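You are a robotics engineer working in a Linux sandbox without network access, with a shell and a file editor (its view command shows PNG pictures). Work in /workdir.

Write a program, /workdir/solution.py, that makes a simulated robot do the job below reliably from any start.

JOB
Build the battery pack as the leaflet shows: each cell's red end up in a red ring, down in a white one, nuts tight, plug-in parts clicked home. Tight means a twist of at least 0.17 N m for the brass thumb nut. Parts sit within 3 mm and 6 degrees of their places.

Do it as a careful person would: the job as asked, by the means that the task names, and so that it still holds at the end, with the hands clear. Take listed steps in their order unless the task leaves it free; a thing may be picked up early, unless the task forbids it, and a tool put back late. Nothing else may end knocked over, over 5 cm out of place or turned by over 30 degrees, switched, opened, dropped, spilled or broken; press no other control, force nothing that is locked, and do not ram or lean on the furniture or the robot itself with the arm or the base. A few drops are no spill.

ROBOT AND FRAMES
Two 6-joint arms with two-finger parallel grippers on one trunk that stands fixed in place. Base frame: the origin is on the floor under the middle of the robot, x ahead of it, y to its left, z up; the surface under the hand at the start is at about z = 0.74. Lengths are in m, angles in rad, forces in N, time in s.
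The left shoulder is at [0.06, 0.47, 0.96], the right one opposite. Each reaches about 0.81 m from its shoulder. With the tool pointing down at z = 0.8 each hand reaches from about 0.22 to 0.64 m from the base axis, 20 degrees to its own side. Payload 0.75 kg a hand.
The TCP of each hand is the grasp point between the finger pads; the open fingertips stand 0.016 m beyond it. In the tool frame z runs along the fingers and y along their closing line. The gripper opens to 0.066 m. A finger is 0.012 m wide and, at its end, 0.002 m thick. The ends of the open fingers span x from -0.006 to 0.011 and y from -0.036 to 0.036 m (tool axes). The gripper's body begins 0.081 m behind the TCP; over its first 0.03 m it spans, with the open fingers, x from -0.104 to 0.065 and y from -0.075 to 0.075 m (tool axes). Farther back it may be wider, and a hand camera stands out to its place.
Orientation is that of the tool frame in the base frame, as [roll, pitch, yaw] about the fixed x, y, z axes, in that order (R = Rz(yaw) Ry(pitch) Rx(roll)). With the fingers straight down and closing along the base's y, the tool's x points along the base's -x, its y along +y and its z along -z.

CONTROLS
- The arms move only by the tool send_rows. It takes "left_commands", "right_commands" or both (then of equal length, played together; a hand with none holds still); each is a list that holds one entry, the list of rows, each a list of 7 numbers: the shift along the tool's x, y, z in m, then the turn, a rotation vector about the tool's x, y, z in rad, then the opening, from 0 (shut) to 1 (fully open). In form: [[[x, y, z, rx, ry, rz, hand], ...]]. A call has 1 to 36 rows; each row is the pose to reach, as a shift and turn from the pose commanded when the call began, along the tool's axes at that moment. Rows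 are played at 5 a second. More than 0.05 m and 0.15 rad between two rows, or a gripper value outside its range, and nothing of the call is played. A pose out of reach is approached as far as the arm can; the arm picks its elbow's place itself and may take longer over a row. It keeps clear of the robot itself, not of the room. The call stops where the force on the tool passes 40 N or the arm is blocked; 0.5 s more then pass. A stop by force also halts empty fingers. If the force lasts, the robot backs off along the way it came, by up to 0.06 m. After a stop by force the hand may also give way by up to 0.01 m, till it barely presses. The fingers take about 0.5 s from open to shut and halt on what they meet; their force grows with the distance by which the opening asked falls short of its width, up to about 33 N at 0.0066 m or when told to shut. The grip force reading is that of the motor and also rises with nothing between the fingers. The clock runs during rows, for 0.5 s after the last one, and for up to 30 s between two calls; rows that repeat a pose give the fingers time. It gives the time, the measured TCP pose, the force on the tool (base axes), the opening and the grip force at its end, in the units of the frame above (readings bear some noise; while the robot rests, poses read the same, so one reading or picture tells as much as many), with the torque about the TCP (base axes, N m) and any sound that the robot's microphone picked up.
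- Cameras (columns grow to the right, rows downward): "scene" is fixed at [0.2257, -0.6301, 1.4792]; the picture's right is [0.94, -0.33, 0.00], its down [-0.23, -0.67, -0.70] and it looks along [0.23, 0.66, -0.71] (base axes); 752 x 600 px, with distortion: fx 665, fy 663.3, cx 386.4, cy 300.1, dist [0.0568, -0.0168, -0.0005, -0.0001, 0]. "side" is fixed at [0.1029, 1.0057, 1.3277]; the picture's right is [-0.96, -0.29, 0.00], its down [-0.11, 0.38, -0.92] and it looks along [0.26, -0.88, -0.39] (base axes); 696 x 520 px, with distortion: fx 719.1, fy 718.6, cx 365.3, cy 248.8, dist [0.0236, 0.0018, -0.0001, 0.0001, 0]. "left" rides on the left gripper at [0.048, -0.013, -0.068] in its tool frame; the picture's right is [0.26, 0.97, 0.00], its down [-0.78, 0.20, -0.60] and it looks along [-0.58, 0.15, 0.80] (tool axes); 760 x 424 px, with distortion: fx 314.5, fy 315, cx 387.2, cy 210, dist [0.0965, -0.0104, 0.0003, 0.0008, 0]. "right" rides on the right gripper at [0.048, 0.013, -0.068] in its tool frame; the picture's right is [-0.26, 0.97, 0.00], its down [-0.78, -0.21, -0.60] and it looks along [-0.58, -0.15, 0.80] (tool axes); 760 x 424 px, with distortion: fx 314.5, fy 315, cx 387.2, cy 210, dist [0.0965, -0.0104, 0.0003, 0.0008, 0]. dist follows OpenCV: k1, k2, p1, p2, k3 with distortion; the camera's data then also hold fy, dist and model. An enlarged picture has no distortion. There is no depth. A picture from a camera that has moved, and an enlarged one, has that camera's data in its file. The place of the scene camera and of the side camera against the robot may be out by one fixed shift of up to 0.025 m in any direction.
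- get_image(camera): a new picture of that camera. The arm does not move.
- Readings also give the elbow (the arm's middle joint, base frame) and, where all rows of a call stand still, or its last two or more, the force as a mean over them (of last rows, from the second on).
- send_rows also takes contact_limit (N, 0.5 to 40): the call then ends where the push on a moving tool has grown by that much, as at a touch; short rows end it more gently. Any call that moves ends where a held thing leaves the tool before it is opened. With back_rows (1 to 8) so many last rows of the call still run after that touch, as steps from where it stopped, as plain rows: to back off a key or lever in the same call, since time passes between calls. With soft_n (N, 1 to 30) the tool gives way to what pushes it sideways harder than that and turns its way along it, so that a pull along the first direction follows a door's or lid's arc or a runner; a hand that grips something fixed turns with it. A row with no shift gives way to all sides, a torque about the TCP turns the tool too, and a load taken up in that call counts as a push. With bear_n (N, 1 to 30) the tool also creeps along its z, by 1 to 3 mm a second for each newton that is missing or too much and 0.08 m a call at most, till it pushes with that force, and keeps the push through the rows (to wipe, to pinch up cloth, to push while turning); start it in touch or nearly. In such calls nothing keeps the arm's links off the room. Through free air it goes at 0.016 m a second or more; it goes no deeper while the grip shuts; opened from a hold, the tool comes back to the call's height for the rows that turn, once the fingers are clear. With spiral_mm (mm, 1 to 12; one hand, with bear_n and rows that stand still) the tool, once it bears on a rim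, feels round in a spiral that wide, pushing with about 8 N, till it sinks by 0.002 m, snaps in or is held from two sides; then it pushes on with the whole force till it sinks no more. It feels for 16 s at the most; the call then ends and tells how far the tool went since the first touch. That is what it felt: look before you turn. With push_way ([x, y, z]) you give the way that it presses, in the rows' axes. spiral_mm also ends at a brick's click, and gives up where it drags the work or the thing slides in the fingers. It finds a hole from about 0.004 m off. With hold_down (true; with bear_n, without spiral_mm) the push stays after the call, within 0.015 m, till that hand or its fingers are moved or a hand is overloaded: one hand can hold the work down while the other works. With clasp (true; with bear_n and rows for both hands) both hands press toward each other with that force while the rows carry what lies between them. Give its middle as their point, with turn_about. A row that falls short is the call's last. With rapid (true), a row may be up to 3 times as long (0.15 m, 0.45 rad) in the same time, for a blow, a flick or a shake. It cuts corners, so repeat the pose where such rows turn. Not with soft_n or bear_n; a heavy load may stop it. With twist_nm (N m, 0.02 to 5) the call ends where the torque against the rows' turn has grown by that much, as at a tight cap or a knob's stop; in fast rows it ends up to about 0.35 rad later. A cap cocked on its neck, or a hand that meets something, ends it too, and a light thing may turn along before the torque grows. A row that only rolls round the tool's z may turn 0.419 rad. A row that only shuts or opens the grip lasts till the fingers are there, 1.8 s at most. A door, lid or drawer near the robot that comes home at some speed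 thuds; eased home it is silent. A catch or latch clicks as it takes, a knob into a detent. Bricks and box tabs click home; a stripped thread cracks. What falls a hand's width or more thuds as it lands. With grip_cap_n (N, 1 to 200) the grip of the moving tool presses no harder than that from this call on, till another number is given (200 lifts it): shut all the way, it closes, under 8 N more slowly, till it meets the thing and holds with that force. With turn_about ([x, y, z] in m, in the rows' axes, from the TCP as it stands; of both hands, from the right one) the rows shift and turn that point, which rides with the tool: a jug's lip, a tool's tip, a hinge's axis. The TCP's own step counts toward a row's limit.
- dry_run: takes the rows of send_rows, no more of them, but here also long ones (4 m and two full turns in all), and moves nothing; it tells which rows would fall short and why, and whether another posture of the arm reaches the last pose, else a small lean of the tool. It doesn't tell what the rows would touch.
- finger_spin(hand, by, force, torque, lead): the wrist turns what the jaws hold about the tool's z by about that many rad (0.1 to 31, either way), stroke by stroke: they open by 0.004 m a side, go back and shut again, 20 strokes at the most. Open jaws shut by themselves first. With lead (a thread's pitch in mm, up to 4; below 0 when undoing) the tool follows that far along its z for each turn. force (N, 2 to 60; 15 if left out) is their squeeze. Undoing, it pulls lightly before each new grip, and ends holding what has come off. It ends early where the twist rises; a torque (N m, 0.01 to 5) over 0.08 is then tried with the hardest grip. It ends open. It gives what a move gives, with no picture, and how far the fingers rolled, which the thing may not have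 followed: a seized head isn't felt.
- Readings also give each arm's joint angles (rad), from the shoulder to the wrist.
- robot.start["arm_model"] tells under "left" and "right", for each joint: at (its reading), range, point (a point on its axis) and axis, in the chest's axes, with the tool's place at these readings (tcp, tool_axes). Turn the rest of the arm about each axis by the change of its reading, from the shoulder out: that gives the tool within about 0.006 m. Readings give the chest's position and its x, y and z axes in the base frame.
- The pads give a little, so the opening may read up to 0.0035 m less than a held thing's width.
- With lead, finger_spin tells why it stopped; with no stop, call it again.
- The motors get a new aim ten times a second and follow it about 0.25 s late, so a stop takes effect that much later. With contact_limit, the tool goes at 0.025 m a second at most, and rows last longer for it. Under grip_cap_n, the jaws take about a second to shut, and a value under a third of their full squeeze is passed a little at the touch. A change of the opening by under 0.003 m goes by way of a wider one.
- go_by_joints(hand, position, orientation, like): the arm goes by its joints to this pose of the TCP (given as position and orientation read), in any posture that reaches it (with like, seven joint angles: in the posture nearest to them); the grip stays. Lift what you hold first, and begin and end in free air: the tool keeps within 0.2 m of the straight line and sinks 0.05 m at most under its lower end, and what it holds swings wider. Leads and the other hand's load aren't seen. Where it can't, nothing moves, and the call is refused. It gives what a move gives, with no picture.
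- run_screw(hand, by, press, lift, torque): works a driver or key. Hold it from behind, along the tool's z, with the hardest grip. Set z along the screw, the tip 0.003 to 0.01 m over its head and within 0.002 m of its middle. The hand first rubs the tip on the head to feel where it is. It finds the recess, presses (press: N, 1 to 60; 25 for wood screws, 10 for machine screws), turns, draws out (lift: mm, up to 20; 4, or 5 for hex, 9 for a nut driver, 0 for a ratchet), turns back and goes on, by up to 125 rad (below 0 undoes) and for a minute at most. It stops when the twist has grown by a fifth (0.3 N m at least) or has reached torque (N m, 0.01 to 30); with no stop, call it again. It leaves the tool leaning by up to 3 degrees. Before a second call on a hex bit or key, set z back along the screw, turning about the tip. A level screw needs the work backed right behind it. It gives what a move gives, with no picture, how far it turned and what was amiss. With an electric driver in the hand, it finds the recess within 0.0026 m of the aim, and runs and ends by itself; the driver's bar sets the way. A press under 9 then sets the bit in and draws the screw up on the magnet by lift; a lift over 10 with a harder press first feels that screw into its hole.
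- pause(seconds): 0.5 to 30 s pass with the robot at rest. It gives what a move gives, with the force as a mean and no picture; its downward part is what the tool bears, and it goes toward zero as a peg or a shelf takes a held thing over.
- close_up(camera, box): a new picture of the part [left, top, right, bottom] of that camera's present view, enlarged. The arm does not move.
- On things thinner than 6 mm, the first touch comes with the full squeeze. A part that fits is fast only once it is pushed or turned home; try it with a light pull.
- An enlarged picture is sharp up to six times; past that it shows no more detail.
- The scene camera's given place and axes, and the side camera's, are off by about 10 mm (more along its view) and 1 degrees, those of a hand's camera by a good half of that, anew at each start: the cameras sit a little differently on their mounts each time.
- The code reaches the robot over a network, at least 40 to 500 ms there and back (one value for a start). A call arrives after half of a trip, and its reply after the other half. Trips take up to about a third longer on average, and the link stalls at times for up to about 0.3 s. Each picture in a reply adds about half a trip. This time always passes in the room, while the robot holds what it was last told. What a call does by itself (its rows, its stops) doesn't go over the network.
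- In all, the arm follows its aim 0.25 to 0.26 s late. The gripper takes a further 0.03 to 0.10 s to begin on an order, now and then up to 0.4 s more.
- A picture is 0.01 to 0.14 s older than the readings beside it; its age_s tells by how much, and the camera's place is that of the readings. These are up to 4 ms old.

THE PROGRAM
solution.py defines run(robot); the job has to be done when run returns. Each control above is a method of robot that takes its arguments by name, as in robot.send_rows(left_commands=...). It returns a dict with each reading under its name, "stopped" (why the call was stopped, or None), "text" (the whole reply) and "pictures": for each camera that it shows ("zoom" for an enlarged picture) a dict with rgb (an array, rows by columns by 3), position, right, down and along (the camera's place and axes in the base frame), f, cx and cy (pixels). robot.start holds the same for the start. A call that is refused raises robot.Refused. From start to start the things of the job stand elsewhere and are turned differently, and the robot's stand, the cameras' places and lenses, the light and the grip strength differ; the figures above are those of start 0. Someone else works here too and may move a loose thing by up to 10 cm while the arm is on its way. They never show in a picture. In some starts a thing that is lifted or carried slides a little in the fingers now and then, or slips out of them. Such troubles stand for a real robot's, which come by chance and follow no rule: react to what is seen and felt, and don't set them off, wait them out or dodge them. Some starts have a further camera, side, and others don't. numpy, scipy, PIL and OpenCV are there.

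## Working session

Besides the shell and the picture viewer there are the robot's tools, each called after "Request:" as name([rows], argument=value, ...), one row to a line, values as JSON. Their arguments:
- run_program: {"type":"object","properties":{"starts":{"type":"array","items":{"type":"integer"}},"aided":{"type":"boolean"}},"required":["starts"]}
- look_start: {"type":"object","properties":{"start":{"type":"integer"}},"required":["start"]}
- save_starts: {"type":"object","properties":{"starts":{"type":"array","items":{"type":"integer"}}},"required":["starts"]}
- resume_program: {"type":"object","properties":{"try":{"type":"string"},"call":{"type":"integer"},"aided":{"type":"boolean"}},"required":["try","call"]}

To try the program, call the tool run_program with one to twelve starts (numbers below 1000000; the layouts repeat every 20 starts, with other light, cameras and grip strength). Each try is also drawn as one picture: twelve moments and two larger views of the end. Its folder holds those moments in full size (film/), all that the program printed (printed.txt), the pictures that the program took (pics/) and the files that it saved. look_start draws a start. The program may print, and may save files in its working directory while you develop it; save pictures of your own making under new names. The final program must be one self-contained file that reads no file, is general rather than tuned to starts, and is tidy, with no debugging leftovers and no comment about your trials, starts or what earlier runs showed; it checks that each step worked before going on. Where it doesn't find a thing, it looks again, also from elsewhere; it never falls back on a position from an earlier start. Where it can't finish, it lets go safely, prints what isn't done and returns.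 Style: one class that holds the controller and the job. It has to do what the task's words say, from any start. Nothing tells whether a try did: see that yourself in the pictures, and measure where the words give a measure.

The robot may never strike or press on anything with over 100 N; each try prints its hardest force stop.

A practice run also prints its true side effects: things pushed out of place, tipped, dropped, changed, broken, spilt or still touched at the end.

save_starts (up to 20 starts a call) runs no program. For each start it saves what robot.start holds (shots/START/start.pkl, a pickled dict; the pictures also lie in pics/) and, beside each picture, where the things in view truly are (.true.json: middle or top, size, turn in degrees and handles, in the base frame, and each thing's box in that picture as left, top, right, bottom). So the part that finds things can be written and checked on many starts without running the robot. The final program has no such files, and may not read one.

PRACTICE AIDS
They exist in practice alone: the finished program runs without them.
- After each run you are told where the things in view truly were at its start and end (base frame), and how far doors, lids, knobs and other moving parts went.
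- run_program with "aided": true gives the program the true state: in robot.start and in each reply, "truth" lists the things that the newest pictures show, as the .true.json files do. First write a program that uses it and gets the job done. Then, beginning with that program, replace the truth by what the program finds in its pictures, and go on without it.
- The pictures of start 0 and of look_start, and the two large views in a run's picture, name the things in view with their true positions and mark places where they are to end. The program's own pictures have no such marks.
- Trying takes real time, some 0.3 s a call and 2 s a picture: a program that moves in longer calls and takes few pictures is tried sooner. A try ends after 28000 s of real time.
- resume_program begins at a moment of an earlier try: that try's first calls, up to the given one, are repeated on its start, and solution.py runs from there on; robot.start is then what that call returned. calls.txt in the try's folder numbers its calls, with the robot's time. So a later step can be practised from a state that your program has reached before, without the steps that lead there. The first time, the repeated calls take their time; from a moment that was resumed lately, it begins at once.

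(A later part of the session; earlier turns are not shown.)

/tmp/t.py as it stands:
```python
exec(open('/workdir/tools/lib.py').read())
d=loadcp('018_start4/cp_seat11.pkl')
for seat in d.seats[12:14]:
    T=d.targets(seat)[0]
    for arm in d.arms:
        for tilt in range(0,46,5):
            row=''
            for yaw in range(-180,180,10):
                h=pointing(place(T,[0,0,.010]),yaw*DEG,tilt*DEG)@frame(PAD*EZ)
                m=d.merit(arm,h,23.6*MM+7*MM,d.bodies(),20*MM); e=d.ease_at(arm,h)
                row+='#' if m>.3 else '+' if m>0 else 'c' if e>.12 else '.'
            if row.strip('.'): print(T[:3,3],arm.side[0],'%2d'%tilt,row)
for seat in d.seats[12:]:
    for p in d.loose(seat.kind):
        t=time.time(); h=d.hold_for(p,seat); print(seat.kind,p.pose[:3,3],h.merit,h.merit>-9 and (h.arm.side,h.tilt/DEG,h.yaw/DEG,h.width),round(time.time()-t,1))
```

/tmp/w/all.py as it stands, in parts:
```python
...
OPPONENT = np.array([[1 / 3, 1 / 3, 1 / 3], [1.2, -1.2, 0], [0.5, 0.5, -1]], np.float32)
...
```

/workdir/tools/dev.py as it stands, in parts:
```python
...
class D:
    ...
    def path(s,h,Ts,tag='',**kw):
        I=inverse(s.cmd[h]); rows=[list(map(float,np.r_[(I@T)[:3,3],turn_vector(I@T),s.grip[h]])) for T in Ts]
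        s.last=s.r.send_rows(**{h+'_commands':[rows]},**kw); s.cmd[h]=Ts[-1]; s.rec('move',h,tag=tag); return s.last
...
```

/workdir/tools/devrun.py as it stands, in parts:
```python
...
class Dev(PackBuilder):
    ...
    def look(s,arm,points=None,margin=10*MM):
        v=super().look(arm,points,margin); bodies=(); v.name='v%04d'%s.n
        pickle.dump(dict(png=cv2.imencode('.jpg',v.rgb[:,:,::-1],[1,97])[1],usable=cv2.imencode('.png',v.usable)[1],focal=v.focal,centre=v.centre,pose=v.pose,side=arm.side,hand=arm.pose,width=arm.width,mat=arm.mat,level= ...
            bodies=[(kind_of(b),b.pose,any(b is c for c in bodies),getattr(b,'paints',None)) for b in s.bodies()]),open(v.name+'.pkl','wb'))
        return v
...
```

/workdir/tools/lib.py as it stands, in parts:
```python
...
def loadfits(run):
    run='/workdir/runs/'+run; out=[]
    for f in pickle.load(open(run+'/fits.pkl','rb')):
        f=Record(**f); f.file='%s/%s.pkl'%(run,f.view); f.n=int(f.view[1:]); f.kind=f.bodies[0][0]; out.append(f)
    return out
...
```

```bash
cd /workdir; cat tools/lib.py tools/after.py tools/show.py tools/stats.py; ls runs | tail -30
```

```text
import pickle,json,glob,sys,time,os
PARTS=sorted(glob.glob('/workdir/src/p[0-9]*.py'))
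exec(compile(''.join(open(f).read()+'\n' for f in PARTS),'all','exec'))
np.set_printoptions(precision=2,suppress=True,linewidth=200)
def rd(r,h): return frame(r[h+'_position'],Rotation.from_euler('xyz',r[h+'_orientation']).as_matrix())
def overlay(v,bodies,others=(),sc=1,reach=3):
    e=expected_edges(v,bodies,others); im=cv2.resize(v.rgb[:,:,::-1].copy(),None,fx=sc,fy=sc,interpolation=cv2.INTER_CUBIC)
    if len(e.points):
        s,w=find_edges(v,e,reach)
        for p,a,b in zip(e.pixels,s,w):
            cv2.circle(im,tuple((((p+.5)*sc-.5)*16).astype(int)),12,(0,255,0) if b>0 and abs(a)<1 else (0,255,255) if b>0 else (255,0,255),-1,cv2.LINE_AA,4)
    return im
def mont(ims,cols,out='/workdir/v/m.png',sc=1):
    h=max(i.shape[0] for i in ims); w=max(i.shape[1] for i in ims); rows=-(-len(ims)//cols)
    M=np.zeros((rows*h,cols*w,3),np.uint8)
    for k,i in enumerate(ims): M[k//cols*h:k//cols*h+i.shape[0],k%cols*w:k%cols*w+i.shape[1]]=i
    cv2.imwrite(out,cv2.resize(M,None,fx=sc,fy=sc,interpolation=cv2.INTER_AREA))
U6=np.r_[[MM]*3,[DEG]*3]
def loadv(f):
    d=pickle.load(open(f,'rb')); rgb=np.ascontiguousarray(cv2.imdecode(d['png'],1)[:,:,::-1])
    v=Record(**d); v.rgb=rgb; v.usable=cv2.imdecode(d['usable'],0); v.colour=cv2.GaussianBlur(rgb.astype(np.float32)@OPPONENT.T,(0,0),0.8)
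    v.bodies=[Record(kind=k,pose=p,aim=a,model=holder_model(pt) if k=='holder' else STANDS[k[:-6]] if k.endswith('stand') else MODELS[k]) for k,p,a,pt in d['bodies']]
    return v
def label(im,t):
    im=np.ascontiguousarray(im); cv2.putText(im,t,(5,22),0,0.7,(0,255,255),2); return im
def plot(series,out='/workdir/v/m.png',w=1400,h=150):
    ims=[]
    for name,*ys in series:
        im=np.full((h,w,3),255,np.uint8); lo=min(np.min(y) for y in ys); hi=max(np.max(y) for y in ys)+1e-9
        f=lambda y:np.c_[60+np.arange(len(y))*(w-70)/len(y),h-8-(np.array(y)-lo)/(hi-lo)*(h-16)].astype(np.int32)
        if lo<0<hi: cv2.line(im,(60,f([0])[0,1]),(w,f([0])[0,1]),(200,200,200))
        for y,c in zip(ys,[(200,0,0),(0,0,220),(0,150,0),(0,0,0)]):
            cv2.polylines(im,[f(y)],False,c,1,cv2.LINE_AA)
            for p in f(y): cv2.circle(im,tuple(map(int,p)),2,c,-1)
        for t,yy in(('%.1f'%hi,14),(name,h//2),('%.1f'%lo,h-4)): cv2.putText(im,t,(2,yy),0,.45,(0,0,0))
        im[-1]=0; ims.append(im)
    cv2.imwrite(out,np.vstack(ims))
def unpack(bs): return [Record(kind=k,pose=p,paints=pt,model=holder_model(pt) if k=='holder' else STANDS[k[:-6]] if k.endswith('stand') else MODELS[k]) for k,p,pt in bs]
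def loadfits(run):
    run='/workdir/runs/'+run; out=[]
    for f in pickle.load(open(run+'/fits.pkl','rb')):
        f=Record(**f); f.file='%s/%s.pkl'%(run,f.view); f.n=int(f.view[1:]); f.kind=f.bodies[0][0]; out.append(f)
    return out
def fitcase(f):
    v=loadv(f.file); v.pose=f.pose; return v,unpack(f.bodies),unpack(f.others)
def loadcp(f):
    d=PackBuilder.__new__(PackBuilder); d.__dict__.update(pickle.load(open('/workdir/runs/'+f,'rb'))); d.note=lambda *a:None
    for p in d.parts: p.model=MODELS[p.kind]
    d.holder.model=holder_model(d.holder.paints)
    for st,(k,sp) in zip(d.seats[8:],SEATS): st.kind=k; st.local=frame(MM*np.array(sp))
    return d
exec(open('/workdir/tools/lib.py').read())
# after.py cols scale run:N[:kind[:index]] ...  overlay after the (re-run) fit
ims=[]
for a in sys.argv[3:]:
    p=a.split(':'); run=p[0] if '_' in p[0] else '032_start'+p[0]
    fs=[f for f in loadfits(run) if f.n==int(p[1]) and (len(p)<3 or f.kind==p[2])]
    f=fs[int(p[3]) if len(p)>3 else -1]; v,b,o=fitcase(f)
    r=align(v,b,o,f.pivot,f.spread,f.doubt)
    print(a,f.why,round(f.result['share'],2),'->',round(r.share,2),round(r.count),steps(r.change,f.pivot)/U6)
    ims.append(label(overlay(v,shifted(b,r.change),o),a))
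mont(ims,int(sys.argv[1]),sc=float(sys.argv[2]))
exec(open('/workdir/tools/lib.py').read())
# show.py run cols scale v1 v2:kind run/v3:kind ...
ims=[]
for a in sys.argv[4:]:
    r=sys.argv[1]
    if '/' in a: r,a=a.split('/')
    run=glob.glob('/workdir/runs/%s'%r)[0] if os.path.isdir('/workdir/runs/'+r) else glob.glob('/workdir/runs/%s*'%r)[0]
    n,_,kind=a.partition(':')
    v=loadv('%s/v%04d.pkl'%(run,int(n)))
    if kind:
        bs=[b for b in v.bodies if b.kind in kind.split(',') or kind=='all']; im=overlay(v,bs,[b for b in v.bodies if not any(b is c for c in bs)])
    else: im=v.rgb[:,:,::-1].copy()
    ims.append(label(im,n))
mont(ims,int(sys.argv[2]),sc=float(sys.argv[3]))
import sys,glob,re,collections,numpy as np
pat=sys.argv[1]; S=collections.defaultdict(list); E=collections.defaultdict(list); T=collections.defaultdict(list)
for f in sorted(glob.glob('/workdir/runs/%s/log.txt'%pat)):
    kind=None; n=0; last=None; t0=0
    for l in open(f):
        w=l.split()
        if len(w)<3: continue
        if w[2]=='SEAT':
            if kind is None: t0=float(w[1][1:])
            kind=w[3]
        elif w[2]=='step': last=[float(x) for x in re.findall(r'-?\d+\.\d*',l[l.index('['):])]
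        elif w[2]=='entry': n+=1; E[kind].append((np.hypot(*last[:2]),f.split('/')[-2][-2:],w[0]))
        elif w[2]=='CHECKPOINT' and kind: S[kind].append(n); T[kind].append(float(w[1][1:])-t0); n=0; kind=None
for k in S: print(k,'tries',dict(collections.Counter(S[k])),'lateral at entry p50/p90/max',np.percentile([e[0] for e in E[k]],[50,90,100]).round(1),'time',np.median(T[k]))
022_start12
022_start2
022_start3
022_start4
022_start5
022_start8
023_start4
024_start4
025_start4
026_start4
027_start4
028_start4
029_start4
030_start4
031_start4
032_start20
032_start21
032_start22
032_start23
032_start25
032_start26
032_start27
032_start28
032_start29
032_start30
032_start31
032_start32
033_start20
034_start20
035_start20
```

View /workdir/start0/pics/000_scene.png

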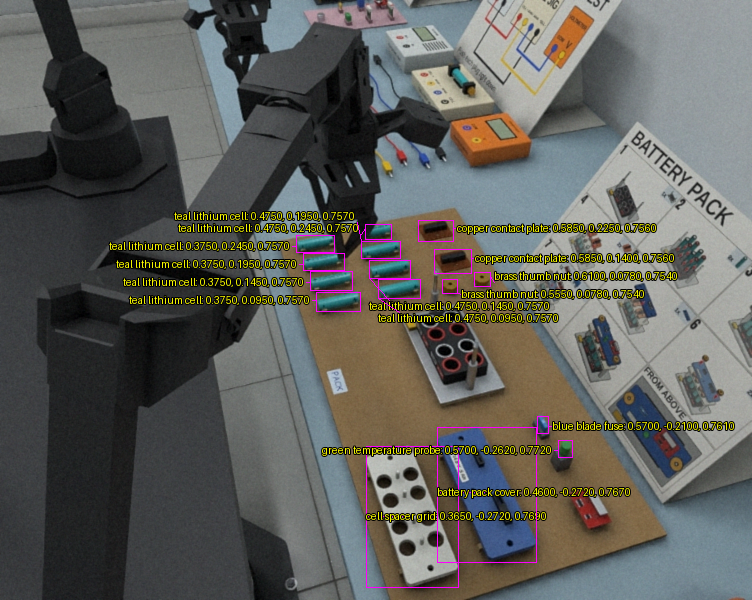

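```bash
cd /workdir; for d in runs/032_*; do echo "== $d"; grep -E "TROUBLE|thud|nut started" $d/log.txt | cut -c1-150 | head -14; done
```

```text
== runs/032_start20
312 t670 TROUBLE the cell slipped from the fingers
443 t939 TROUBLE the plate slipped from the fingers
573 t1204 nut started [-0.5  0.1  6.3]
770 t1717 TROUBLE the nut slipped from the fingers
806 t1802 nut started [1.  0.3 6.5]
1063 t2407 TROUBLE the fuse is not seen in the fingers
1088 t2465 TROUBLE the fuse is not seen in the fingers
1097 t2494 TROUBLE the fuse is not seen in the fingers
1129 t2562 TROUBLE the fuse is not seen in the fingers
1143 t2600 TROUBLE the fuse is not seen in the fingers
1154 t2632 REPLY send_rows None | ['heard: thud']
== runs/032_start21
497 t932 TROUBLE the pack is not where it was
539 t1017 nut started [ 0.3 -0.4  5.9]
736 t1440 nut started [ 2.3 -0.7  2.9]
739 t1448 TROUBLE the pack is not where it was
755 t1486 nut started [ 2.4 -0.3  3.2]
758 t1493 TROUBLE the pack is not where it was
760 t1498 TROUBLE the right hand was held up (stopped in row 3 (right hand): the force on the tool passed its limit at 40 N (the readings are from aft
781 t1561 nut started [2.1 1.  2.9]
784 t1567 TROUBLE the pack is not where it was
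786 t1571 TROUBLE the right hand was held up (stopped in row 3 (right hand): the force on the tool passed its limit at 40 N (the readings are from aft
792 t1586 TROUBLE row 1 steps farther than a row can; nothing moved
793 t1588 TROUBLE row 1 steps farther than a row can; nothing moved
794 t1590 TROUBLE row 1 steps farther than a row can; nothing moved
795 t1592 TROUBLE row 1 steps farther than a row can; nothing moved
== runs/032_start22
522 t931 nut started [-0.2  0.4  6. ]
724 t1376 TROUBLE the pack is not where it was
734 t1414 TROUBLE the pack is not where it was
745 t1450 TROUBLE the pack is not where it was
755 t1486 TROUBLE the pack is not where it was
764 t1521 TROUBLE the pack is not where it was
== runs/032_start23
59 t114 TROUBLE the cell is not seen in the left hand
156 t309 TROUBLE the cell is not seen in the left hand
443 t814 TROUBLE the plate slipped from the fingers
476 t874 TROUBLE the plate is not where it was
581 t1062 TROUBLE the right hand was held up (stopped in row 5 (right hand): the force on the tool passed its limit at 40 N (the readings are from aft
621 t1144 TROUBLE the nut slipped from the fingers
662 t1215 nut started [0.6 0.3 5.8]
860 t1663 TROUBLE the pack is not where it was
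878 t1723 TROUBLE the pack is not where it was
896 t1784 TROUBLE the pack is not where it was
916 t1864 TROUBLE the pack is not found
== runs/032_start25
73 t143 TROUBLE the cell is not seen in the left hand
578 t1089 nut started [-0.4  0.3  6.1]
718 t1417 TROUBLE the pack is not where it was
737 t1501 TROUBLE the pack is not found
756 t1596 TROUBLE the pack is not found
775 t1695 TROUBLE the pack is not found
794 t1792 TROUBLE the pack is not found
== runs/032_start26
449 t911 TROUBLE the plate is not where it was
568 t1139 nut started [-0.5  0.5  5.9]
710 t1474 TROUBLE the pack is not where it was
729 t1561 TROUBLE the pack is not found
748 t1656 TROUBLE the pack is not found
767 t1753 TROUBLE the pack is not found
786 t1853 TROUBLE the pack is not found
== runs/032_start27
475 t918 TROUBLE the pack is not where it was
485 t947 TROUBLE the plate is not seen in the fingers
493 t973 TROUBLE the plate is not seen in the fingers
500 t996 TROUBLE the plate is not seen in the fingers
541 t1082 TROUBLE the pack is not where it was
566 t1140 TROUBLE the nut is not where it was
574 t1161 TROUBLE the nut is not where it was
582 t1185 TROUBLE the nut is not where it was
590 t1209 TROUBLE the nut is not where it was
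598 t1232 TROUBLE the nut is not where it was
== runs/032_start28
561 t1144 TROUBLE the cover does not go in
635 t1280 TROUBLE the cover does not go in
712 t1428 nut started [0.3 0.5 5.8]
877 t1844 TROUBLE the pack is not where it was
889 t1879 TROUBLE the pack is not where it was
907 t1942 TROUBLE the pack is not where it was
925 t2007 TROUBLE the pack is not where it was
944 t2074 TROUBLE the pack is not where it was
== runs/032_start29
278 t495 TROUBLE the cell slipped from the fingers
594 t1017 TROUBLE the cover does not go in
671 t1134 TROUBLE the cover does not go in
674 t1141 TROUBLE the cover slipped from the fingers
685 t1163 TROUBLE the cover is out of reach
689 t1174 TROUBLE the cover is out of reach
== runs/032_start30
189 t403 TROUBLE the cell is not seen in the left hand
198 t429 TROUBLE the cell is not seen in the left hand
207 t455 TROUBLE the cell is not seen in the left hand
216 t481 TROUBLE the cell is not seen in the left hand
225 t507 TROUBLE the cell is not seen in the left hand
== runs/032_start31
533 t962 nut started [-0.1  0.3  6. ]
672 t1275 TROUBLE the pack is not where it was
696 t1370 TROUBLE the pack is not where it was
720 t1465 TROUBLE the pack is not where it was
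744 t1561 TROUBLE the pack is not where it was
768 t1658 TROUBLE the pack is not where it was
== runs/032_start32
471 t968 TROUBLE the pack is not where it was
514 t1060 nut started [-0.1 -0.2  5.9]
722 t1553 nut started [ 1.3 -0.9  3.2]
725 t1561 TROUBLE the pack is not where it was
742 t1603 nut started [-0.9 -0.2  6.1]
746 t1615 TROUBLE the nut is not seen on its stud
754 t1646 TROUBLE the nut is not seen on its stud
762 t1679 TROUBLE the nut is not seen on its stud
770 t1712 TROUBLE the nut is not seen on its stud
```

```bash
cd /workdir; for p in 20:312 20:443 20:770 23:443 23:621 29:278 29:674; do r=${p%:*}; n=${p#*:}; echo "== $p"; grep -B5 -A6 -E "^$n t[0-9]+ TROUBLE" runs/032_start$r/log.txt | cut -c1-210 | grep -v "  step"; done
```

```text
== 20:312
311 t668 gripped cell 17.0
312 t670 REPLY send_rows stopped in row 8 (left hand): the held thing left the tool; the commanded pose is now the measured one | ['stopped in row 8 (left hand): the held thing left the tool; the commanded pose
312 t670 TROUBLE the cell slipped from the fingers
318 t683 fit v0318 holder 0.83 828 [ 0.2 -0.2 -0.  -0.   0.   0.1] [0.1 0.1 0.  0.  0.  0.1]
324 t693 fit v0324 cell 0.84 98 [-2.1 -0.9 -0.6 -0.   0.   0.5] [0.5 0.2 1.  0.5 0.5 0.4]
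324 t693 seen cell [370.5 249.1 753.1] -90 [np.float64(0.84)]
324 t693 SEAT cell [ 17.  -17.   42.8] -1.0
326 t696 fit v0326 cell 0.65 68 [-1.  -0.3  1.9 -0.   0.1 -0.1] [0.2 0.  0.3 0.7 0.6 0.1]
326 t696 red end [ 1.  0. -0.]
== 20:443
438 t929 fit v0438 plate 0.92 158 [ 0.3 -0.3  0.5 -0.1 -0.1  0.1] [0.1 0.  0.1 0.1 0.2 0.1]
442 t936 gripped plate 10.0
443 t939 TROUBLE the plate slipped from the fingers
447 t947 fit v0447 holder 0.76 720 [ 1.   1.1 -0.  -0.   0.  -0.1] [0.1 0.1 0.  0.  0.  0.1]
461 t976 fit v0461 plate 0.98 124 [-0.2 -2.  -0.3 -0.   0.1  2. ] [0.6 0.5 0.9 0.4 0.5 0.6]
461 t976 seen plate [571.2 144.7 744.1] 2 [np.float64(0.98)]
461 t976 SEAT plate [-30.   0.  13.] 1.0
461 t976 hold plate left -0.26 10.4 42.0 90.0 [  0.  -11.   11.5]
463 t981 fit v0463 plate 0.95 147 [ 0.1  0.4  0.5 -0.1 -0.2 -0.1] [0.2 0.  0.1 0.1 0.2 0.1]
== 20:770
769 t1714 gripped nut 22.5
770 t1717 REPLY send_rows stopped in row 8 (right hand): the held thing left the tool; the commanded pose is now the measured one | ['stopped in row 8 (right hand): the held thing left the tool; the commanded p
770 t1717 TROUBLE the nut slipped from the fingers
776 t1730 fit v0776 holder 0.62 494 [0.7 0.4 0.  0.  0.  0. ] [0.1 0.1 0.  0.  0.  0.1]
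786 t1757 fit v0786 nut 0.64 28 [-1.1  0.4 -0.1 -0.1 -0.1  0. ] [0.4 0.4 1.  0.5 0.5 8. ]
786 t1757 seen nut [382.   -6.  744.2] -122 [np.float64(0.64)]
786 t1757 SEAT nut [72.  0. 98.] 1.0
786 t1757 hold nut right 0.67 24.0 12.0 270.0 [0.  0.  9.5]
789 t1770 fit v0789 nut 0.75 34 [-0.2 -0.3  1.4  0.3 -0.1  0.1] [0.1 0.1 0.3 0.5 0.4 8. ]
== 23:443
442 t812 gripped plate 10.1
443 t814 TROUBLE the plate slipped from the fingers
447 t820 fit v0447 holder 0.78 737 [ 0.2 -0.2  0.  -0.   0.  -0.2] [0.1 0.1 0.  0.  0.  0.1]
474 t863 fit v0474 plate 0.88 152 [ 1.3 -0.3 -0.1 -0.1  0.1  0.9] [1.2 0.5 0.9 0.5 0.4 0.9]
474 t863 seen plate [576.3 148.7 746. ] 1 [np.float64(0.88)]
474 t863 SEAT plate [-30.   0.  13.] 1.0
474 t863 hold plate left 0.37 10.4 27.0 90.0 [  0.  -11.   11.5]
476 t874 fit v0476 plate 0.25 51 [ 0.8 -1.6  0.2 -0.2  0.4  0.6] [0.1 0.1 0.2 0.2 0.5 0.3]
== 23:621
620 t1141 gripped nut 22.7
621 t1144 REPLY send_rows stopped in row 8 (left hand): the held thing left the tool; the commanded pose is now the measured one | ['stops so far: 1, the hardest at 40 N', 'stopped in row 8 (left hand): the hel
621 t1144 TROUBLE the nut slipped from the fingers
626 t1150 fit v0626 holder 0.64 556 [ 0.3 -0.5 -0.   0.  -0.   0.2] [0.1 0.1 0.  0.  0.  0.1]
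639 t1178 fit v0639 nut 0.68 44 [-2.5 -1.2 -0.4  0.  -0.  -0. ] [0.9 0.4 1.  0.5 0.5 8. ]
639 t1178 seen nut [557.3  89.2 745.7] 180 [np.float64(0.68)]
639 t1178 SEAT nut [-72.   0.  98.] 1.0
639 t1178 hold nut left 0.16 24.0 30.0 210.0 [0.  0.  9.5]
641 t1183 fit v0641 nut 0.6 39 [-0.3 -1.3  0.2 -0.2 -0.1 -0.1] [0.2 0.2 0.2 0.5 0.5 8. ]
== 29:278
277 t492 gripped cell 17.0
278 t495 REPLY send_rows stopped in row 8 (left hand): the held thing left the tool; the commanded pose is now the measured one | ['stopped in row 8 (left hand): the held thing left the tool; the commanded pose
278 t495 TROUBLE the cell slipped from the fingers
283 t504 fit v0283 holder 0.86 1030 [-0.1  0.3 -0.   0.   0.   0. ] [0.1 0.1 0.  0.  0.  0.1]
287 t509 fit v0287 cell 0.78 102 [-1.7 -1.  -0.6 -0.   0.   0.1] [0.5 0.1 1.  0.5 0.5 0.5]
287 t509 seen cell [475.7 196.4 756. ] -90 [np.float64(0.78)]
287 t509 SEAT cell [43.  17.  42.8] 1.0
289 t511 fit v0289 cell 0.81 101 [-0.7 -0.4  1.1 -0.   0.3 -0. ] [0.2 0.  0.3 0.7 0.3 0.1]
289 t511 red end [ 1.  0. -0.]
== 29:674
671 t1134 TROUBLE the cover does not go in
674 t1141 REPLY send_rows stopped in row 11 (right hand): the held thing left the tool; the commanded pose is now the measured one | ['stopped in row 11 (right hand): the held thing left the tool; the commanded
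674 t1141 TROUBLE the cover slipped from the fingers
678 t1147 fit v0678 holder 0.66 648 [-3.  -1.6 -0.   0.  -0.  -0.1] [0.1 0.1 0.  0.  0.  0.1]
685 t1163 fit v0685 cover 0.42 187 [-0.8  1.3 -0.2 -0.2 -0.  -0.7] [0.3 0.4 0.8 0.5 0.5 0.2]
685 t1163 fit v0685 cover 0.7 305 [-0.9  1.3 -0.3 -0.1 -0.1 -0.8] [0.3 0.3 0.8 0.5 0.5 0.2]
685 t1163 seen cover [ 365.4 -325.5  757. ] -5 [np.float64(0.42), np.float64(0.7)]
685 t1163 SEAT cover [ 0.  0. 90.] 1.0
685 t1163 TROUBLE the cover is out of reach
```

```bash
cd /workdir; ls runs/032_start27/pics | sed -n '1,12p;200,210p'; ls runs/032_start27/pics | wc -l; ls runs/032_start27/*.pkl | wc -l; du -sh runs; df -h . | tail -1; sed -n '566,570p' runs/032_start27/calls.txt | cut -c1-200; cat tools/t.py | head -30
```

```text
000_left.json
000_left.png
000_right.json
000_right.png
000_scene.json
000_scene.png
000_side.json
000_side.png
001_left.json
001_left.png
002_right.json
002_right.png
572_zoom.png
584_zoom.json
584_zoom.png
586_zoom.json
586_zoom.png
596_zoom.json
596_zoom.png
600_zoom.json
600_zoom.png
603_zoom.json
603_zoom.png
238
129
1.8G	runs
/dev/vda        252G  3.3G   78G   5% /
566 1139.9 s close_up
567 1141.8 s send_rows
568 1143.6 s send_rows
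569 1146.2 s send_rows
570 1146.4 s close_up
exec(open('/workdir/tools/lib.py').read())
np.set_printoptions(precision=1,suppress=True,linewidth=250)
run=sys.argv[1]
O=pickle.load(open('runs/%s/exp.pkl'%run,'rb')); arm=pickle.load(open('runs/%s/cp_end.pkl'%run,'rb'))['right']
J=np.array([o[4] for o in O])[:,[0,1,3,4,5,6]]; A=np.array([o[2] for o in O]); Q=np.array([o[1] for o in O])
sg=np.array([np.sign(np.corrcoef(J[:,j],A[:,j])[0,1]) for j in range(6)]); print(sg)
J=J*sg; off=(A-J).mean(0); print(off.round(4).tolist()); J=J+off
for k in range(3):
    s=slice(22*k+2,22*k+22); print(O[22*k][0],'derived-joints',(A-J)[s].std(0)*1e3,'cmd-joints',(Q-J)[s].std(0)*1e3,'cmd-derived',(Q-A)[s].std(0)*1e3)
c=np.array([offset(forward(arm.chain,a),forward(arm.chain,j))/U6 for a,j in zip(A,J)]); print(c.std(0).round(2).tolist())
for i in range(2,22): print((Q[i]-Q[i-1])*1e3,(J[i]-J[i-1])*1e3,(A[i]-A[i-1])*1e3)
```

```bash
cd /workdir; cat >> tools/lib.py <<'EOF'
_loadv=loadv
def loadv(f):
    v=_loadv(f); run=os.path.dirname(f); n=int(os.path.basename(f)[1:5])
    if bytes(v.png[:4].ravel())[1:4]!=b'PNG':
        for k in sorted(range(n-2,n+12),key=lambda k:abs(k-n)):
            g='%s/pics/%03d_zoom.png'%(run,k)
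            if os.path.exists(g):
                im=cv2.imread(g)[:,:,::-1]
                if im.shape==v.rgb.shape and np.abs(im.astype(int)-v.rgb).mean()<6:
                    v.rgb=np.ascontiguousarray(im); v.colour=cv2.GaussianBlur(v.rgb.astype(np.float32)@OPPONENT.T,(0,0),0.8); v.orig=True; break
    return v
EOF
sed -i "s/png=cv2.imencode('.jpg',v.rgb\[:,:,::-1\],\[1,97\])\[1\]/png=cv2.imencode('.png',v.rgb[:,:,::-1],[16,1])[1]/" tools/devrun.py; grep -c "imencode('.png',v.rgb" tools/devrun.py
cat > tools/t.py <<'EOF'
exec(open('/workdir/tools/lib.py').read())
import collections
S=collections.defaultdict(list)
for run in sorted(glob.glob('runs/032_*')):
    fs=loadfits(run[5:]); by=collections.defaultdict(list)
    for f in fs: by[(f.n,f.kind,f.why,len(f.bodies)>1)].append(f)
    for (n,k,w,m),l in by.items():
        f=max(l,key=lambda f:f.result['share']); S[(k+'+'*m,w)].append((f.result['share'],f.result['count'],run[-2:],n))
for k in sorted(S):
    a=np.array([x[:2] for x in S[k]]); low=sorted(S[k])[:5]
    print(k,len(a),np.percentile(a[:,0],[10,50]).round(2),int(np.median(a[:,1])),' '.join('%s:%d(%.2f/%d)'%(r,n,s,c) for s,c,r,n in low if s<0.55))
EOF
python3 tools/t.py
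```

```text
1
('board', 'check_grip') 2 [0.59 0.6 ] 91 
('board', 'locate') 1 [1. 1.] 130 
('board', 'survey') 12 [0.92 0.93] 86 
('cell', '<genexpr>') 99 [0.46 0.72] 68 25:73(0.40/40) 30:225(0.40/32) 30:198(0.41/37) 30:216(0.41/38) 30:189(0.42/34)
('cell', 'check_grip') 184 [0.67 0.8 ] 93 21:168(0.50/52)
('cell', 'inspect') 91 [0.76 0.85] 96 
('cell', 'locate') 188 [0.61 0.76] 93 27:97(0.48/59) 30:89(0.52/61) 27:266(0.53/70) 25:322(0.54/71) 22:302(0.55/67)
('cell', 'survey') 26 [0.83 0.88] 103 
('cover', 'check_grip') 44 [0.88 0.9 ] 251 
('cover', 'inspect') 10 [0.84 0.86] 249 
('cover', 'line_up') 19 [0.93 0.98] 97 
('cover', 'locate') 12 [0.91 0.93] 231 
('cover', 'side_view') 17 [0.71 0.75] 122 
('cover', 'survey') 13 [0.82 0.84] 369 
('fuse', 'check_grip') 17 [0.44 0.52] 25 20:1128(0.32/9) 20:1062(0.44/25) 20:1096(0.44/25) 20:1087(0.45/25) 20:1071(0.46/26)
('fuse', 'locate') 1 [1. 1.] 44 
('fuse', 'survey') 13 [0.55 0.62] 79 22:40(0.25/32) 30:42(0.55/69)
('grid', 'check_grip') 11 [0.9  0.94] 316 
('grid', 'inspect') 33 [0.78 0.89] 123 
('grid', 'line_up') 48 [0.47 0.76] 90 26:506(0.38/27) 23:539(0.42/23) 27:518(0.43/21) 21:475(0.44/27) 27:507(0.46/14)
('grid', 'locate') 11 [0.99 1.  ] 274 
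('grid', 'survey') 12 [0.84 0.87] 370 
('holder', 'find_holder') 12 [0.67 0.7 ] 507 
('holder', 'find_pack') 2 [0.86 0.87] 808 
('holder', 'inspect') 112 [0.82 0.93] 201 
('holder', 'line_up') 284 [0.   0.89] 131 20:198(0.00/0) 20:538(0.00/0) 20:563(0.00/0) 20:566(0.00/0) 20:806(0.00/0)
('holder', 'prepare') 174 [0.78 0.88] 638 27:15(0.15/99) 26:13(0.16/128) 27:13(0.22/164) 27:11(0.24/178) 26:11(0.30/214)
('holder', 'sight_nut') 336 [0. 0.] 0 20:583(0.00/0) 20:586(0.00/0) 20:591(0.00/0) 20:596(0.00/0) 20:601(0.00/0)
('holder+', 'find_pack') 140 [0.36 0.43] 394 21:767(0.19/204) 21:763(0.23/210) 23:910(0.30/158) 23:886(0.31/271) 23:904(0.31/279)
('holder+', 'inspect') 122 [0.68 0.84] 344 
('holder+', 'line_up') 340 [0.58 0.85] 227 22:724(0.07/8) 21:739(0.13/34) 21:758(0.21/65) 21:784(0.23/59) 22:734(0.25/51)
('holder+', 'side_view') 17 [0.6  0.65] 227 
('holder+', 'sight_nut') 351 [0.45 0.67] 68 26:710(0.13/14) 25:718(0.15/16) 28:889(0.17/14) 31:672(0.19/25) 28:944(0.21/16)
('nut', 'check_grip') 61 [0.64 0.92] 49 
('nut', 'locate') 24 [0.3  0.68] 43 27:574(0.27/18) 27:598(0.29/20) 27:590(0.30/20) 27:582(0.30/20) 27:566(0.33/23)
('nut', 'sight_nut') 336 [0.68 0.74] 55 32:746(0.28/11) 32:770(0.29/12) 32:754(0.30/12) 32:762(0.30/12) 31:763(0.46/32)
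('nut', 'survey') 24 [0.53 0.69] 44 27:572(0.47/16) 27:580(0.50/18) 27:596(0.52/19) 27:588(0.55/19)
('plate', 'check_grip') 62 [0.47 0.65] 73 27:500(0.39/55) 27:493(0.42/67) 27:485(0.44/54) 31:471(0.45/61) 27:475(0.46/65)
('plate', 'inspect') 22 [0.71 0.86] 147 
('plate', 'locate') 36 [0.77 0.95] 186 26:449(0.03/5) 23:476(0.26/51)
('plate', 'survey') 16 [0.97 0.98] 163 
('probe', 'survey') 12 [0.81 0.82] 73 
```

```bash
cd /workdir; python3 tools/after.py 2 0.9 30:189 27:566 27:485:plate 20:1062:fuse:0 32:746:nut 23:476
```

```text
30:189 <genexpr> 0.4 -> 0.36 32 [ 1.04  0.97  1.67 -0.56 -0.19 -0.16]
27:566 locate 0.33 -> 0.23 16 [ 0.24 -0.65  0.9  -0.09  0.2  -0.05]
27:485:plate check_grip 0.44 -> 0.39 48 [ 0.01  0.08  0.02  0.01  0.11 -0.18]
20:1062:fuse:0 check_grip 0.44 -> 0.43 24 [ 0.    0.03 -1.06  0.48  0.03  0.  ]
32:746:nut sight_nut 0.28 -> 0.26 10 [-0.83 -0.28 -1.13  0.15 -0.39  0.  ]
23:476 locate 0.26 -> 0.24 48 [ 0.31 -1.57  0.43 -0.27 -0.64  0.68]
```

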